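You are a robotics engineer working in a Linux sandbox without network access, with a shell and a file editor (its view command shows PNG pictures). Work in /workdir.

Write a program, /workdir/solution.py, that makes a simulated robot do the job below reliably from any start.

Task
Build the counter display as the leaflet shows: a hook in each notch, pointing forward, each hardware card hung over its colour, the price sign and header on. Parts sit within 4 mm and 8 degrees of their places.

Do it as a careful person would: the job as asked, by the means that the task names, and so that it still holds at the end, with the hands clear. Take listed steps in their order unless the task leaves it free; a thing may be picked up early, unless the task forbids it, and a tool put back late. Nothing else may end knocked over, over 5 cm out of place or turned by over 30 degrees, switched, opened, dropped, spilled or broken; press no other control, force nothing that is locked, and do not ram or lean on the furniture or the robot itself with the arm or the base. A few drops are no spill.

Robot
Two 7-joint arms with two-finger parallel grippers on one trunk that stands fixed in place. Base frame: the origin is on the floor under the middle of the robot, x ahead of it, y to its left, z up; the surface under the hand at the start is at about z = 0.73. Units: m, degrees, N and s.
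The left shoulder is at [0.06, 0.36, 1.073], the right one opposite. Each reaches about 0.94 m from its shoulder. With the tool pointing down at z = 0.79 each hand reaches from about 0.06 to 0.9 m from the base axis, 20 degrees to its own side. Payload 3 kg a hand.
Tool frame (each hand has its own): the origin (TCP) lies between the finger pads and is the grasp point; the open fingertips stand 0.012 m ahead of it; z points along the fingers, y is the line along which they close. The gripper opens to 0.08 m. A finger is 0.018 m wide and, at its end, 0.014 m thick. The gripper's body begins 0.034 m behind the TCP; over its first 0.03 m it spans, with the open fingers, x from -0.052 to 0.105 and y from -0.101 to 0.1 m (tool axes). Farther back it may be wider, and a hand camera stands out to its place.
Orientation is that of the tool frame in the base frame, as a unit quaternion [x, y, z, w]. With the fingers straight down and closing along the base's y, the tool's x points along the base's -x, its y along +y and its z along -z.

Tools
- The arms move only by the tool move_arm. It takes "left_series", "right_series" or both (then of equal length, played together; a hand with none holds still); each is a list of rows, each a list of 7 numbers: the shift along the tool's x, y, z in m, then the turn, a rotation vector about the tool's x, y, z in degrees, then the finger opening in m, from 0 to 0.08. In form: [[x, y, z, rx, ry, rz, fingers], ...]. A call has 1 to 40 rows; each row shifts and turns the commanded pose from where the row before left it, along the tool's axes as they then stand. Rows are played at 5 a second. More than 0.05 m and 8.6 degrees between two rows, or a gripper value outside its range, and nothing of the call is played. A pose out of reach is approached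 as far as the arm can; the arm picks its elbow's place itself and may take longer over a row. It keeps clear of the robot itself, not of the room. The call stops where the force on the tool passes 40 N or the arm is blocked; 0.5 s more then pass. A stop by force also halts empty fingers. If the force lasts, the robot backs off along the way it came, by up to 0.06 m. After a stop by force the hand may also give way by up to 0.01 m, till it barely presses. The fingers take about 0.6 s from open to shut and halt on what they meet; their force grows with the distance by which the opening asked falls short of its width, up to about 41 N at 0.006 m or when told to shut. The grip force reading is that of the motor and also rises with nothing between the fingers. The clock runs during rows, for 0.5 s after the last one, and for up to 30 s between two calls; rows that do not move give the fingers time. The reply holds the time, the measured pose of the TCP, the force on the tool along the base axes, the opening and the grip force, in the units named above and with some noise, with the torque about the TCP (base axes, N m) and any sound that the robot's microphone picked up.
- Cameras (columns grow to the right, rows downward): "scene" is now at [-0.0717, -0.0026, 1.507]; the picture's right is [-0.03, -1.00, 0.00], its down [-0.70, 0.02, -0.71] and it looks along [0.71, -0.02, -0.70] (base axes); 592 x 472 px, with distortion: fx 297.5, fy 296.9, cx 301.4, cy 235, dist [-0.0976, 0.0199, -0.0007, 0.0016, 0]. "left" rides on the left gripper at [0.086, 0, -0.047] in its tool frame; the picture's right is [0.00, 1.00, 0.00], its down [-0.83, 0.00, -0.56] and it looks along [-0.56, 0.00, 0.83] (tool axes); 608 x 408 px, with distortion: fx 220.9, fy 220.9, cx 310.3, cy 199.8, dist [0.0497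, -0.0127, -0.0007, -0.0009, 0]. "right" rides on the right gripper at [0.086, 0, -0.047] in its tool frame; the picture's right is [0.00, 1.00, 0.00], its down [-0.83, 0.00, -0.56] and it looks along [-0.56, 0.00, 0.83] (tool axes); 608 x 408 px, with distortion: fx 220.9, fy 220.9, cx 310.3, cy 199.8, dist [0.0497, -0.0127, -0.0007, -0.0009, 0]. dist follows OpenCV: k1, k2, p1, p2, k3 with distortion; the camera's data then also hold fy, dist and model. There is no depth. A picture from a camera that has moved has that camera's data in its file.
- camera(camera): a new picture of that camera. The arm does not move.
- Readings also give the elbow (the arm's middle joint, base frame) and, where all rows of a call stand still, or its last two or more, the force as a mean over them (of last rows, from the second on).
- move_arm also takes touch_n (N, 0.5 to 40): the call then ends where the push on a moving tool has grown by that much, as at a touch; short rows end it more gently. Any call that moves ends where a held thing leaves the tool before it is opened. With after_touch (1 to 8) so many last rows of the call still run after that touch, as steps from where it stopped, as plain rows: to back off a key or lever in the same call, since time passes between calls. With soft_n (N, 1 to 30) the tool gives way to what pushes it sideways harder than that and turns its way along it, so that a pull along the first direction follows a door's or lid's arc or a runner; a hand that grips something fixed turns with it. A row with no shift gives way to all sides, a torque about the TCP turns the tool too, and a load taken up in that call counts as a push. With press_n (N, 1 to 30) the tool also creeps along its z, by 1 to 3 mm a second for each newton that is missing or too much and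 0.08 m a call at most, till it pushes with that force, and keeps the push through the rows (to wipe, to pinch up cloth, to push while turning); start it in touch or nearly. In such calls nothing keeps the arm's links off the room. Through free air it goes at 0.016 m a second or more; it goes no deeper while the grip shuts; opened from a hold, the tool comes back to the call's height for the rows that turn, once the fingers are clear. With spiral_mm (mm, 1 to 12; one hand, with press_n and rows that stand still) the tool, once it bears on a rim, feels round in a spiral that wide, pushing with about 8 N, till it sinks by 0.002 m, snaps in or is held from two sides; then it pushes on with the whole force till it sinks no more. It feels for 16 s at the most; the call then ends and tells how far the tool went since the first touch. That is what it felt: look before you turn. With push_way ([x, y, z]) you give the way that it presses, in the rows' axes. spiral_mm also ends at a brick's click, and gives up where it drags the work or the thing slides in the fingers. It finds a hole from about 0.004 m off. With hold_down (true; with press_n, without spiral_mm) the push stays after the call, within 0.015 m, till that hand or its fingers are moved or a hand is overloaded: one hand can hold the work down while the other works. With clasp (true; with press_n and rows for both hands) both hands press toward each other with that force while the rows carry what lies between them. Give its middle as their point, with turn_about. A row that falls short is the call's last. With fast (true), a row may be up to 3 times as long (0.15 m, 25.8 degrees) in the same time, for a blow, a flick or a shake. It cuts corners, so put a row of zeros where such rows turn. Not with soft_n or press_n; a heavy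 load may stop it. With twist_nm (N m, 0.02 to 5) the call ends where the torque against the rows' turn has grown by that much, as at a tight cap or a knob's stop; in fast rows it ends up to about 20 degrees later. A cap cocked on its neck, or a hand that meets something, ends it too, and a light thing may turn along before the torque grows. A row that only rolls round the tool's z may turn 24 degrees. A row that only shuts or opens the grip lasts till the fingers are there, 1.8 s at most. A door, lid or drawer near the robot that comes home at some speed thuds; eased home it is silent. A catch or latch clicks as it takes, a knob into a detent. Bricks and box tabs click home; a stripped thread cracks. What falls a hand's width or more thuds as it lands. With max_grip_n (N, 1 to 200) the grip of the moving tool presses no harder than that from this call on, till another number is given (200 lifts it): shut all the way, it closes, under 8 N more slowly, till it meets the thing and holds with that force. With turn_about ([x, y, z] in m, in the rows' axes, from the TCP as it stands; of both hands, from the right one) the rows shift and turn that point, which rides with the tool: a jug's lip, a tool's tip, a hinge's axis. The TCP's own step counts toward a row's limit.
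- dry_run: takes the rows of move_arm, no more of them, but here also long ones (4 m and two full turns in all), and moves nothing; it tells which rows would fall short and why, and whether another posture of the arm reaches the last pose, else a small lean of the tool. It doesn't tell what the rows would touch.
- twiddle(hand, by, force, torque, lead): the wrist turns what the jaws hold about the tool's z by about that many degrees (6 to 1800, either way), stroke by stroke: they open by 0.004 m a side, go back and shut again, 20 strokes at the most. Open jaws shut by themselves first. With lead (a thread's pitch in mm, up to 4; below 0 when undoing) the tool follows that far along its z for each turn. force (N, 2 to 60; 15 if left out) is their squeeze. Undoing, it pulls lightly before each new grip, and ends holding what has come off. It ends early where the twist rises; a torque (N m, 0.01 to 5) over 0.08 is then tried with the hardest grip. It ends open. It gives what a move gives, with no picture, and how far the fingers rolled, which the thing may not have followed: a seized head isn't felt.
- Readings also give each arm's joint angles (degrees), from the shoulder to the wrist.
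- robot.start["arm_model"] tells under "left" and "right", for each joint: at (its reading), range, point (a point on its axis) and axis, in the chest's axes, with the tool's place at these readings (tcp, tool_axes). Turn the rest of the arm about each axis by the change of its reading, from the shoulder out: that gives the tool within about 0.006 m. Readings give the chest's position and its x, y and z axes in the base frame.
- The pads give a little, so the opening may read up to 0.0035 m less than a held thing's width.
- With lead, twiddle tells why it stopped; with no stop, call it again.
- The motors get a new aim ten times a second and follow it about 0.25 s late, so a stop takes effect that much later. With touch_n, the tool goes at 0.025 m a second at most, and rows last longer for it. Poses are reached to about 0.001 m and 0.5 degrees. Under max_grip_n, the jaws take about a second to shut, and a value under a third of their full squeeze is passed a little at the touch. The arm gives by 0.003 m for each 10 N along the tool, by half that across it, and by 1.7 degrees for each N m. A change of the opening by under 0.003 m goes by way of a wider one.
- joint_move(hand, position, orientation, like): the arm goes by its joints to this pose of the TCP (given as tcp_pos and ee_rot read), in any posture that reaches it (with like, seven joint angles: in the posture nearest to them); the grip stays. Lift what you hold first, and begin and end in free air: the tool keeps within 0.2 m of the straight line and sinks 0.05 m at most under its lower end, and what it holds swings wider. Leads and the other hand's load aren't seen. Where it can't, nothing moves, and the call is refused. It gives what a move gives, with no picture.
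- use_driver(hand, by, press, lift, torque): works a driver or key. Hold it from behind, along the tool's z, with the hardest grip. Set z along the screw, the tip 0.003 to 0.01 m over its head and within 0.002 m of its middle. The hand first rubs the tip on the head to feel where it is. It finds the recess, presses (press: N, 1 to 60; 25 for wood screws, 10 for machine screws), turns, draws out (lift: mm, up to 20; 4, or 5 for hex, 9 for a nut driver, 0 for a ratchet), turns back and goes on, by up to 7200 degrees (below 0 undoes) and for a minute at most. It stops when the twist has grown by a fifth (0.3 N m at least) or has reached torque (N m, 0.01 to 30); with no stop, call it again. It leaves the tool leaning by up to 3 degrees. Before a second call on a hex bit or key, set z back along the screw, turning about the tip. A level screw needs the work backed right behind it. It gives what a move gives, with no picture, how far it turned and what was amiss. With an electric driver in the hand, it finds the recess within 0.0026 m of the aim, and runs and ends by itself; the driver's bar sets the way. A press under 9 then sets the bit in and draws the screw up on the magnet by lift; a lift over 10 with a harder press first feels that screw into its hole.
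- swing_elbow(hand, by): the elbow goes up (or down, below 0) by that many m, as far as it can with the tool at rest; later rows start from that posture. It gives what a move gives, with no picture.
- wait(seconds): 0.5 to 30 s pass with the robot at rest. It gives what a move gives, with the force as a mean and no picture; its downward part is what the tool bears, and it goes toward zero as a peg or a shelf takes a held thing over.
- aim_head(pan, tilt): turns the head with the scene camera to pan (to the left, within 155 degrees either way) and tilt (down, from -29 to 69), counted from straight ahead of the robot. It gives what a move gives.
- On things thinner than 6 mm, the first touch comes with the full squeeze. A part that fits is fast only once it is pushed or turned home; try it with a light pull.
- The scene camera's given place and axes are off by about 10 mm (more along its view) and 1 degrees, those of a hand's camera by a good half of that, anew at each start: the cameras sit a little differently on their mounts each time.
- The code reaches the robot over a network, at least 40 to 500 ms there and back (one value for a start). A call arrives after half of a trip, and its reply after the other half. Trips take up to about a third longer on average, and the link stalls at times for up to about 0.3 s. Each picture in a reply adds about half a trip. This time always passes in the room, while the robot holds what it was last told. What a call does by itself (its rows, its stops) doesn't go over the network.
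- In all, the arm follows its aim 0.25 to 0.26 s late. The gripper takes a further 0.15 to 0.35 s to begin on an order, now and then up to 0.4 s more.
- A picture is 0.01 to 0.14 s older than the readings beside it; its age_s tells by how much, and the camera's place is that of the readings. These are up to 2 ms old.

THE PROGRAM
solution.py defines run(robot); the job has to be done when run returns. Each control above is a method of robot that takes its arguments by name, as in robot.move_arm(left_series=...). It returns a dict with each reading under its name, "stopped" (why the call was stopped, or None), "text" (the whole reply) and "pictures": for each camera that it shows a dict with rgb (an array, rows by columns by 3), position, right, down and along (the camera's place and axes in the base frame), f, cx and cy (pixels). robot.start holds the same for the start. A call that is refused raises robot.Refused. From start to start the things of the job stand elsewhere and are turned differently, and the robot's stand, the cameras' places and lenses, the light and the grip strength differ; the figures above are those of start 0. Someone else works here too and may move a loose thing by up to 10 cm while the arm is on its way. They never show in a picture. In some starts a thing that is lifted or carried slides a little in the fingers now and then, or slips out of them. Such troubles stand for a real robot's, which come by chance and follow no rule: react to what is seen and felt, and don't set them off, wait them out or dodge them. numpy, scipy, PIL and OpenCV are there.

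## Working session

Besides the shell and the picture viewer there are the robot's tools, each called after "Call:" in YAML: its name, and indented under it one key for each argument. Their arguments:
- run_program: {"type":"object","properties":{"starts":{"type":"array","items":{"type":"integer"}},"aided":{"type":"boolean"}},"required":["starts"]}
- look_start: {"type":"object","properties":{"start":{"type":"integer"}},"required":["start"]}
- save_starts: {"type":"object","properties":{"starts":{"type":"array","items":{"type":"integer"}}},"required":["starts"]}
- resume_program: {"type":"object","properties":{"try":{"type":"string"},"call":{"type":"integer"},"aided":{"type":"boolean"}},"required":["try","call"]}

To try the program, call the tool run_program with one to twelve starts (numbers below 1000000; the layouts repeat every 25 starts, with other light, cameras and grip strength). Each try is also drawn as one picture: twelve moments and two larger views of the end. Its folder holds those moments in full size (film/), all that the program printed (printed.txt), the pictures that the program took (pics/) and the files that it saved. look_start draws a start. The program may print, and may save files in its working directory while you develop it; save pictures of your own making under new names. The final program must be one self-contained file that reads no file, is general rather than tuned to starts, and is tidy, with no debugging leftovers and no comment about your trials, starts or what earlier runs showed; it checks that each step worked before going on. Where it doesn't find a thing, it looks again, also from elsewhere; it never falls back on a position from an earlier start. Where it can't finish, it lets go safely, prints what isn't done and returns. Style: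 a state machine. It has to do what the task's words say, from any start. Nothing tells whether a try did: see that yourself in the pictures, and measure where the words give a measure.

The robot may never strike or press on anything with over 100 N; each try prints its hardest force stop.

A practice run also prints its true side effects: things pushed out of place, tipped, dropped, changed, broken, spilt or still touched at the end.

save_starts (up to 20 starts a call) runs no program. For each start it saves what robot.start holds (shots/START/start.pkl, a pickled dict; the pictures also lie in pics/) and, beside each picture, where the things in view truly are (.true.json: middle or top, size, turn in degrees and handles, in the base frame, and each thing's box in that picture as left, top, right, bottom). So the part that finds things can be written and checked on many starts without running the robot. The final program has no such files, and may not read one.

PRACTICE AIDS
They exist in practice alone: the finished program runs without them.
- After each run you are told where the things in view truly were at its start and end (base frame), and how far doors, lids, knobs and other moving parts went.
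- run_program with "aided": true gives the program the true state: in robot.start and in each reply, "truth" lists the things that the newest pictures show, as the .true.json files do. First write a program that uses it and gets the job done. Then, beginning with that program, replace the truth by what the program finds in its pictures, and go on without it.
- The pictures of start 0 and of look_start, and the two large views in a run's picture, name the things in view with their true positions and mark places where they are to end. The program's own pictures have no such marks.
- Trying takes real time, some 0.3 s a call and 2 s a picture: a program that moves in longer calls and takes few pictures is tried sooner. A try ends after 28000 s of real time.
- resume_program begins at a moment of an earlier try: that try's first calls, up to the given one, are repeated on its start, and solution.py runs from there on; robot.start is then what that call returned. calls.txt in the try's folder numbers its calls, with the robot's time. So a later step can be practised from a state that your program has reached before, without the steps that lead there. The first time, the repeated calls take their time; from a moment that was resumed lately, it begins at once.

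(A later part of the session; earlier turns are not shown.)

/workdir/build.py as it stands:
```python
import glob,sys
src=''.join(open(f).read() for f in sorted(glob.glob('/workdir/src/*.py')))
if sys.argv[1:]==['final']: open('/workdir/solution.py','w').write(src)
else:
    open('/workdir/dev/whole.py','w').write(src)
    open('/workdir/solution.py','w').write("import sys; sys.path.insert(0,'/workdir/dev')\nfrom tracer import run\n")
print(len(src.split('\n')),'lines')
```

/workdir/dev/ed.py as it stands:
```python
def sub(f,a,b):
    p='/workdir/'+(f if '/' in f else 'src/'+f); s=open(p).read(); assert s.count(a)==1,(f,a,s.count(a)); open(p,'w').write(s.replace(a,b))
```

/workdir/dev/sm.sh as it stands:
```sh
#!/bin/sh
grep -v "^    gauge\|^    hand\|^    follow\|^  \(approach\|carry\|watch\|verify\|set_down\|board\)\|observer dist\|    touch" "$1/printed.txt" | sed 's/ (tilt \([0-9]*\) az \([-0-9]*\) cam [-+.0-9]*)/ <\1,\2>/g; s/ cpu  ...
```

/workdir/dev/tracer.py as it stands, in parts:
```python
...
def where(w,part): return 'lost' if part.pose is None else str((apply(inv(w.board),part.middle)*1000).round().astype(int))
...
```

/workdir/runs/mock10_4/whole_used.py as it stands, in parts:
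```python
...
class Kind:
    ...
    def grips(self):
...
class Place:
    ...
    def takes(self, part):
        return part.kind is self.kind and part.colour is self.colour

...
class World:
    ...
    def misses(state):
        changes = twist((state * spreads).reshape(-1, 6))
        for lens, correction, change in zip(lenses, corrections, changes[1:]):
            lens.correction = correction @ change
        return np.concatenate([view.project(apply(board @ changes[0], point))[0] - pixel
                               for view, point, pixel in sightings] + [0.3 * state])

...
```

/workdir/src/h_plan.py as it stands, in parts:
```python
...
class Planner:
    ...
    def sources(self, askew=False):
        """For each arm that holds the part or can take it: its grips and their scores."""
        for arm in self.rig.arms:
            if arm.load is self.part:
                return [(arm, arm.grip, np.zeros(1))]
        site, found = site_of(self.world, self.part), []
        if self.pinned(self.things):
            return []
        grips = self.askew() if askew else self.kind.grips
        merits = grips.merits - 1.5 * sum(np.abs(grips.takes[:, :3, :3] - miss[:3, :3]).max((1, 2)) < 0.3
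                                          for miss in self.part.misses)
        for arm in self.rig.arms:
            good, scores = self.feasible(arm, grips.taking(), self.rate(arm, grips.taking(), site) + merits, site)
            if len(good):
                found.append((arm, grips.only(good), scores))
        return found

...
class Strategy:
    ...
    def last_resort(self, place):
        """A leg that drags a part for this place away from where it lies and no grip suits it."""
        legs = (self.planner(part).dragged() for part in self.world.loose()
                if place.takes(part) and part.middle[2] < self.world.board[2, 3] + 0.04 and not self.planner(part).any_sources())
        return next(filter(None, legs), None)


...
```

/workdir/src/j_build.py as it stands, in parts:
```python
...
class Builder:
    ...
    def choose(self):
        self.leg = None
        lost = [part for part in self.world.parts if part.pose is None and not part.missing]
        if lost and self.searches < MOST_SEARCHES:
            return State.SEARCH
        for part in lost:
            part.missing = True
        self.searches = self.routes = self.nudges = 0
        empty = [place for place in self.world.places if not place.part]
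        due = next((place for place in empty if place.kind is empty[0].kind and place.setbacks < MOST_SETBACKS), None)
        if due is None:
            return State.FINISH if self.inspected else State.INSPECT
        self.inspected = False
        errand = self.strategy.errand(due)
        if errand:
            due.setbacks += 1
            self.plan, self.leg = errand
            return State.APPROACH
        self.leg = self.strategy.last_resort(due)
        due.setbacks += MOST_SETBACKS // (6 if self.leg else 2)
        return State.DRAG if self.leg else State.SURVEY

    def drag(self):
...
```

```bash
cd /workdir; cat src/f_world.py; grep -n "yellow" runs/mock10_4/printed.txt | head -30
```

```text
# ---------------------------------------------------------------- what is known of the table

class Trouble(Exception):
    """A step did not go as planned."""


class Part:
    """`misses` lists the grips that came to nothing, as tool poses in the part's frame."""

    def __init__(self, kind, colour=None):
        self.kind, self.colour = kind, colour
        self.shape = card_shape(colour) if colour else kind.shape
        self.name = f"{colour.name.lower()} {kind.name}" if colour else kind.name
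        self.pose = self.last_seen = None
        self.misses, self.missing = [], False

    @property
    def solid(self):
        return self.shape.solid.carried(self.pose)

    @property
    def middle(self):
        return apply(self.pose, self.shape.middle)

    def marks(self, T=None):
        """Some points strewn over the part, where it is or else at T."""
        return apply(self.pose if T is None else T, self.shape.skin[:30])

    def like(self, T):
        """Of the poses in which the part looks as it does now, the one nearest to T."""
        return min((self.pose @ twin for twin in self.kind.twins), key=lambda same: gap(same, T)[1])

    def nearest(self, T):
        """Of the poses in which the part would look as at T, the one nearest to its own."""
        return min((T @ twin for twin in self.kind.twins), key=lambda same: gap(same, self.pose)[1])

    def miss(self, T):
        """How far the part's middle is from where it would be at T, and by how much it is turned."""
        middle = pose(self.shape.middle)
        return gap(self.like(T) @ middle, T @ middle)


class Place:
    """Where a part is to end (mm, in the board's frame), and the places whose parts carry it.

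    way: the offsets by which a part leaves the place; at the last but one it is just free
    play: how far it may be off along each axis at that point and still go in; 0 along the way itself
    force: the push (N) that it may take to get a part in
    drop: how far over the place it is let go, where the fingers have no room lower down or nothing may be pressed
    part, found: the part that is in it, and the pose in which that was found to sit
    """

    def __init__(self, name, kind, home, way, play, force, supports=(), drop=0, colour=None):
        self.name, self.kind, self.colour, self.supports = name, kind, colour, supports
        self.force, self.drop = force, drop / 1000
        self.home, self.way, self.play = pose(np.array(home) / 1000), np.array(way) / 1000, np.array(play) / 1000
        self.part, self.found, self.setbacks, self.tries = None, None, 0, 0

    def takes(self, part):
        return part.kind is self.kind and part.colour is self.colour

    def carried(self):
        return all(support.part for support in self.supports)

    def fill(self, part):
        self.part = part
        for place in (self, *self.supports):
            place.found = place.part.pose


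def leaflet_places():
    """The places in the leaflet's order."""
    def upward(depth):
        return [(0, 0, depth + 6), (0, 0, depth + 27)]

    bar_z = PLINTH_TOP + SHOULDER
    hook_z, header_z = bar_z - 1, bar_z + BAR_HEIGHT
    posts = [Place(f"{side} post", POST, (SOCKET_X, y, PLINTH_TOP), upward(36), (2, 2, 0), 12)
             for side, y in zip(("right", "left"), POST_Y)]
    price = Place("price sign", PRICE, (SLOT_X, 0, PLINTH_TOP), upward(9), (0.8, 1.5, 0), 7)
    bar = Place("crossbar", CROSSBAR, (SOCKET_X, 0, bar_z), upward(40), (1.6, 1.6, 0), 8, posts)
    hooks = {y: Place(f"hook over {colour.name.lower()}", HOOK, (SOCKET_X, y, hook_z), upward(23), (0.6, 2, 0), 4, [bar], 6)
             for colour, y in reversed(PATCHES.items())}
    over_the_tip = [(0, 0, 3.7), (-21, 0, 3.7), (-31, 0, 8.7), (-40, 0, 9.2), (-59, 0, 9.2)]
    cards = [Place(f"{colour.name.lower()} card", CARD, (CARD_X, y, hook_z - HOLE_Z - 0.4), over_the_tip, (0, 3, 3), 3,
                   [hooks[y]], 1.5, colour) for colour, y in PATCHES.items()]
    header = Place("header", HEADER, (SOCKET_X, 0, header_z), upward(20), (1.6, 1.6, 0), 8, posts)
    return [*posts, price, bar, *hooks.values(), *cards, header]


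class World:
    """The board's pose, the leaflet, the parts and their places; a pose is None while it is not known.

    `plinth` is the board's pose again, as the hand that works at the display has last measured it."""

    def __init__(self):
        self.board = self.plinth = None
        self.leaflet = Part(Kind("leaflet", LEAFLET, [], [], [], []))
        self.parts = ([Part(kind) for kind in (CROSSBAR, HEADER, POST, POST, PRICE)]
                      + [Part(CARD, colour) for colour in PATCHES] + [Part(HOOK) for _ in NOTCH_Y])
        self.places = leaflet_places()

    def known(self, *without):
        return [part for part in (self.leaflet, *self.parts) if part.pose is not None and part not in without]

    def place_of(self, part):
        return next((place for place in self.places if place.part is part), None)

    def loose(self, *without):
        return [part for part in self.known(self.leaflet, *without) if not self.place_of(part)]

    def vacate(self, part):
        for place in self.places:
            if place.part is part:
                place.part = None

    def lose(self, part):
        self.vacate(part)
        part.pose, part.last_seen = None, part.last_seen if part.pose is None else part.pose

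    def bears(self, part):
        """Whether the part carries another one that is in its place, and so must be in its own."""
        return any(place.part and support.part is part for place in self.places for support in place.supports)

    def hanger(self, part):
        """The card's place on whose hook the part hangs, well or badly, if there is one."""
        return next((place for place in self.places if part.kind is place.kind is CARD and place.carried()
                     and part.miss(self.seat(place))[0] < 0.035), None)

    def take_stock(self):
        """Note which parts have left their places, and which have come to sit in one."""
        for place in self.places:
            if place.part and not (place.carried() and within(place.part.miss(place.found), *np.multiply(TOLERANCE, 1.5))):
                place.part = None
            for part in self.loose():
                if (not place.part and place.carried() and place.takes(part)
                        and within(part.miss(self.rest(place)), *np.multiply(TOLERANCE, 0.9))):
                    place.fill(part)

    def seat(self, place):
        """The pose in which a part fits the place, as its supports really stand."""
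        home = self.plinth @ place.home
        if not place.supports or not place.carried():
            return home
        if len(place.supports) == 1:
            support = place.supports[0]
            return support.part.like(self.board @ support.home) @ inv(support.home) @ place.home
        right, left = (apply(support.part.pose, POST.shape.high * Z) for support in place.supports)
        return frame((*(right + left)[:2] / 2, home[2, 3]), Z, np.cross(left - right, Z))

    def rest(self, place):
        """The pose in which a part stays when it is let go in its seat: a card hangs plumb, however its hook may droop."""
        seat = self.seat(place)
        hole = HOLE_Z / 1000 * Z
        return moved(frame(apply(seat, hole), Z, seat[:3, 0]), -hole) if place.kind is CARD else seat

    def ground(self):
        return (TABLE + BOARD.solid).carried(self.board)

    def sunk(self, shape, poses):
        """How deep the shape reaches into the board or the table at each pose."""
        on_board = np.float32(inv(self.board) @ poses)
        x, y, z = (on_board[:, :3, :3] @ np.float32(shape.corners.T) + on_board[:, :3, 3:]).transpose(1, 0, 2)
        inside = np.minimum(BOARD.high[0] - np.abs(x), BOARD.high[1] - np.abs(y))
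        return np.maximum(np.where(inside > 0, np.minimum(inside, -z), -1), BOARD.low[2] - z).max(1)

    def things(self, *without):
        """All that stands on the board and the table."""
        return sum((part.solid for part in self.known(*without)), (HOLDERS + PLINTH.solid).carried(self.board))

    def obstacles(self, *without):
        """What the arms must keep clear of; before the first survey, all the room in which things may stand."""
        if self.board is None:
            return UNSEEN_TABLE
        if self.leaflet.pose is None:
            return self.ground() + UNSEEN_THINGS.carried(self.board)
        return self.ground() + self.things(*without)

    def shown(self, *without):
        """The leaflet and the parts, as a camera sees them."""
        return sum((part.shape.shown.carried(part.pose) for part in self.known(*without)), Boxes())

    def drawn(self, *without):
        """All that is known, as a camera sees it."""
        if self.board is None:
            return Boxes()
        return (TABLE + BOARD.shown + HOLDERS + PLINTH.shown).carried(self.board) + self.shown(*without)
12:  board [724.3 -30.3 741.4] crossbar[-60   0  20]; header[-119   29   33]; post[ 99 320  95]; post[100 240  95]; price sign[-100 -300   21]; red card[ -79 -377    8]; yellow card[ 155 -136    6]; blue card[  41 -329    8]; green card[-157 -190    9]; hook[-60 494   2]; hook[-88 309  12]; hook[ 89 369  12]; hook[-157  295   12]
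13:LEG right post: yellow card[ 155 -136    6] w44 right (tilt 15 az 4 cam -0.3) -> [ -60. -225.    7.] (tilt 15 az -0 cam -0.3) real 38 cpu 39
15:    follow #59 yellow card 1v trust 3.5 g/a 4.1 a 3954 e 0.85/415 d 0.3 moved 1.0 0.3 err [ 0.7  0.2 -0.3] (yaw 0 tilt 90)
16:    follow #61 yellow card 2v trust 3.5 g/a 4.3 a 4642 e 0.85/535 d 0.2 moved 0.1 0.0 err [ 0.7  0.3 -0.3] (yaw 0 tilt 90)
23:    follow #74 yellow card 1v trust 3.5 g/a 4.3 a 5650 e 0.84/563 d 0.3 moved 0.7 0.1 err [ 0.6  0.2 -0.3] (yaw 0 tilt 90)
148:LEG hook over yellow: hook[-60 494   2] w21 left (tilt 30 az 151 cam +0.5) -> hook over yellow (tilt 30 az -90 cam +0.5) real 72 cpu 72
209:LEG yellow card: yellow card[ -60 -225    6] w31 right (tilt 15 az -90 cam -0.3) -> yellow card (tilt 75 az 0 cam +1.0) real 87 cpu 87
213:    follow #346 yellow card 1v trust 2.9 g/a 4.7 a 7571 e 0.75/511 d 0.3 moved 1.5 0.1 err [ 0.  -1.1 -0.6] (yaw 0 tilt 90)
214:    follow #348 yellow card 2v trust 3.3 g/a 4.7 a 18147 e 0.81/1000 d 0.2 moved 0.0 0.0 err [ 0.1 -1.1 -0.6] (yaw 0 tilt 90)
232:    follow #375 yellow card 2v trust 3.4 g/a 4.0 a 8665 e 0.83/870 d 0.3 moved 2.5 1.7 err [-0.1 -0.1 -0.5] (yaw 0 tilt 2)
```

```bash
cd /workdir; grep -n "misses" src/*.py; grep -n "LEG yellow card" -A14 runs/mock0_0/printed.txt | head -40; grep "  board" runs/mock0_0/printed.txt
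```

```text
src/f_world.py:10:    """`misses` lists the grips that came to nothing, as tool poses in the part's frame."""
src/f_world.py:17:        self.misses, self.missing = [], False
src/f_z_find.py:45:    def misses(state):
src/f_z_find.py:52:    state = least_squares(misses, np.zeros(len(spreads)), loss="soft_l1", f_scale=0.5).x
src/f_z_find.py:53:    misses(state)
src/h_plan.py:138:                                          for miss in self.part.misses)
src/j_build.py:101:        self.part.misses.append(self.leg.grip.takes[0])
233:LEG yellow card: yellow card[ -57 -363    6] w31 right (tilt 15 az -94 cam -0.3) -> yellow card (tilt 73 az 0 cam +1.0) real 95 cpu 94
234-  approach #381 t=568
235-    follow #386 yellow card 1v trust 2.9 g/a 4.7 a 7498 e 0.76/499 d 0.3 moved 1.4 0.2 err [-0.  -1.6 -0.8] (yaw 0 tilt 90)
236-    follow #388 yellow card 2v trust 3.0 g/a 4.7 a 18071 e 0.77/979 d 0.2 moved 0.4 0.1 err [ 0.  -1.3 -0.6] (yaw 0 tilt 90)
237-    touch #392 short [  0.   0. -50.] F [0 0 0] [0 0 0]
238-lift: the yellow card is caught on something
239-  recover #394 t=586
240-   ! slow joint_move #396 dq 19 extra 1.7 cpu 0.1 w 39
241-    follow #401 yellow card 3v trust 3.0 g/a 4.3 a 10842 e 0.76/1358 d 0.5 moved 1.7 0.2 err [ 0.1 -0.2 -0.9] (yaw 0 tilt 90)
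242-    follow #401 blue card 3v trust 3.2 g/a 4.4 a 10613 e 0.80/1328 d 0.5 moved 0.5 0.4 err [-0.   0.1 -0.6] (yaw 0 tilt 88)
243:LEG yellow card: yellow card[ -57 -363    6] w31 right (tilt 15 az -95 cam +0.3) -> yellow card (tilt 73 az 0 cam -1.0) real 96 cpu 96
244-  approach #401 t=598
245-   ! slow joint_move #403 dq 13 extra 1.9 cpu 0.0 w 39
246-    follow #404 yellow card 1v trust 3.2 g/a 4.5 a 7906 e 0.80/542 d 0.2 moved 0.9 0.1 err [-0.   0.7 -1.1] (yaw 0 tilt 90)
247-    follow #406 yellow card 2v trust 3.3 g/a 4.5 a 19082 e 0.81/1074 d 0.2 moved 0.2 0.1 err [-0.   0.8 -0.9] (yaw 0 tilt 90)
248-    touch #410 short [  0.   0. -50.] F [0 0 0] [0 0 0]
249-lift: the yellow card is caught on something
250-  recover #412 t=612
251-    follow #419 yellow card 3v trust 3.1 g/a 4.3 a 9885 e 0.77/1344 d 0.5 moved 1.2 0.0 err [ 0.5 -0.2 -1. ] (yaw 0 tilt 90)
252-    follow #419 blue card 3v trust 3.0 g/a 4.4 a 7709 e 0.76/1281 d 0.6 moved 0.5 0.5 err [-0.1  0.5 -0.4] (yaw 0 tilt 88)
253:LEG yellow card: yellow card[ -57 -363    6] w31 right (tilt 15 az -95 cam -0.3) -> yellow card (tilt 73 az 0 cam +1.0) real 98 cpu 97
254-  approach #419 t=623
255-   ! slow joint_move #420 dq 7 extra 1.6 cpu 0.4 w 39
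256-    follow #422 yellow card 1v trust 2.9 g/a 4.6 a 7552 e 0.76/500 d 0.3 moved 1.2 0.2 err [-0.  -1.2 -0.6] (yaw 0 tilt 90)
257-    follow #424 yellow card 2v trust 3.4 g/a 4.7 a 18033 e 0.83/979 d 0.2 moved 0.2 0.1 err [ 0.  -1.1 -0.5] (yaw 0 tilt 90)
258-    touch #428 short [  0.   0. -50.] F [0 0 0] [0 0 0]
259-lift: the yellow card is caught on something
260-  recover #430 t=637
261-   ! slow joint_move #432 dq 19 extra 1.7 cpu 0.1 w 39
262-    follow #437 yellow card 3v trust 3.0 g/a 4.3 a 10849 e 0.76/1359 d 0.5 moved 1.4 0.2 err [ 0.1 -0.2 -0.9] (yaw 0 tilt 90)
263-    follow #437 blue card 3v trust 3.3 g/a 4.4 a 10605 e 0.80/1328 d 0.5 moved 0.5 0.5 err [-0.   0.1 -0.6] (yaw 0 tilt 88)
264:LEG yellow card: yellow card[ -57 -363    6] w31 right (tilt 15 az -95 cam +0.3) -> yellow card (tilt 73 az 0 cam -1.0) real 99 cpu 98
265-  approach #437 t=649
266-   ! slow joint_move #439 dq 13 extra 1.9 cpu 0.0 w 39
267-    follow #440 yellow card 1v trust 3.1 g/a 4.4 a 7922 e 0.79/542 d 0.2 moved 0.9 0.1 err [-0.   0.7 -1. ] (yaw 0 tilt 90)
268-    follow #442 yellow card 2v trust 3.4 g/a 4.4 a 19029 e 0.82/1074 d 0.2 moved 0.1 0.1 err [-0.   0.8 -1. ] (yaw 0 tilt 90)
269-    touch #446 short [  0.   0. -50.] F [0 0 0] [0 0 0]
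270-lift: the yellow card is caught on something
271-  recover #448 t=663
272-    follow #455 yellow card 3v trust 3.1 g/a 4.2 a 9856 e 0.78/1427 d 0.5 moved 1.1 0.1 err [ 0.4 -0.2 -1.6] (yaw 0 tilt 90)
  board [725.3 -31.  740.6] crossbar[-60   0  20]; header[-181  133   28]; post[100 240  95]; post[100 320  95]; price sign[ -99 -300   21]; red card[ 195 -254    0]; yellow card[ -57 -363    6]; blue card[ -21 -423    9]; green card[ 130 -337    8]; hook[-26 202  12]; hook[160 333  12]; hook[-65 392  12]; hook[111 426  12]
```

```bash
cd /workdir/dev; python - <<'E'
from ed import sub
sub('h_plan.py',"""        merits = grips.merits - 1.5 * sum(np.abs(grips.takes[:, :3, :3] - miss[:3, :3]).max((1, 2)) < 0.3
                                          for miss in self.part.misses)
""","""        misses = sum(np.abs(grips.takes[:, :3, :3] - miss[:3, :3]).max((1, 2)) < 0.3 for miss in self.part.misses)
        merits = np.where(misses < 3, grips.merits - 1.5 * misses, -np.inf)
""")
sub('j_build.py',"""        self.leg = self.strategy.last_resort(due)
""","""        self.leg = self.strategy.last_resort(due)
        for part in self.world.parts:
            part.misses = part.misses[-2:]
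""")
E
cd ..; python build.py; echo '{"troubles":10,"seconds":5400}' > dev/opts.json; cd dev; timeout 400 python mock.py 0; cd ..; sh dev/sm.sh runs/mock0_0 | grep -v "slow joint" | tail -n 16
```

```text
2639 lines
LEG yellow card: yellow card[ -57 -361    6] w44 right <30,175> -> [-105. -175.    7.] <30,-60> real 150
lift: the yellow card is caught on something
  recover #771 t=1105
LEG yellow card: yellow card[ -57 -362    6] w31 right <15,85> -> [-120. -150.    7.] <15,120> real 153
lift: the yellow card is caught on something
  recover #790 t=1131
LEG yellow card: yellow card[ -57 -361    6] w44 right <0,-27> -> [-120. -150.    7.] <0,-16> real 155
lift: the yellow card is caught on something
  recover #808 t=1155
LEG blue card: blue card[ -21 -423    9] w31 right <15,-169> -> blue card <75,0> real 157
LEG green card: green card[ 130 -337    8] w31 right <0,-34> -> green card <89,1> real 163
  inspect #879 t=1261
  finish #889 t=1279
Not done: yellow card, header
end t=1285 real 170 cpu 169 mem 394 calls 891 pics 292 troubles 24
TRUE: ['yellow card', 'header']
```

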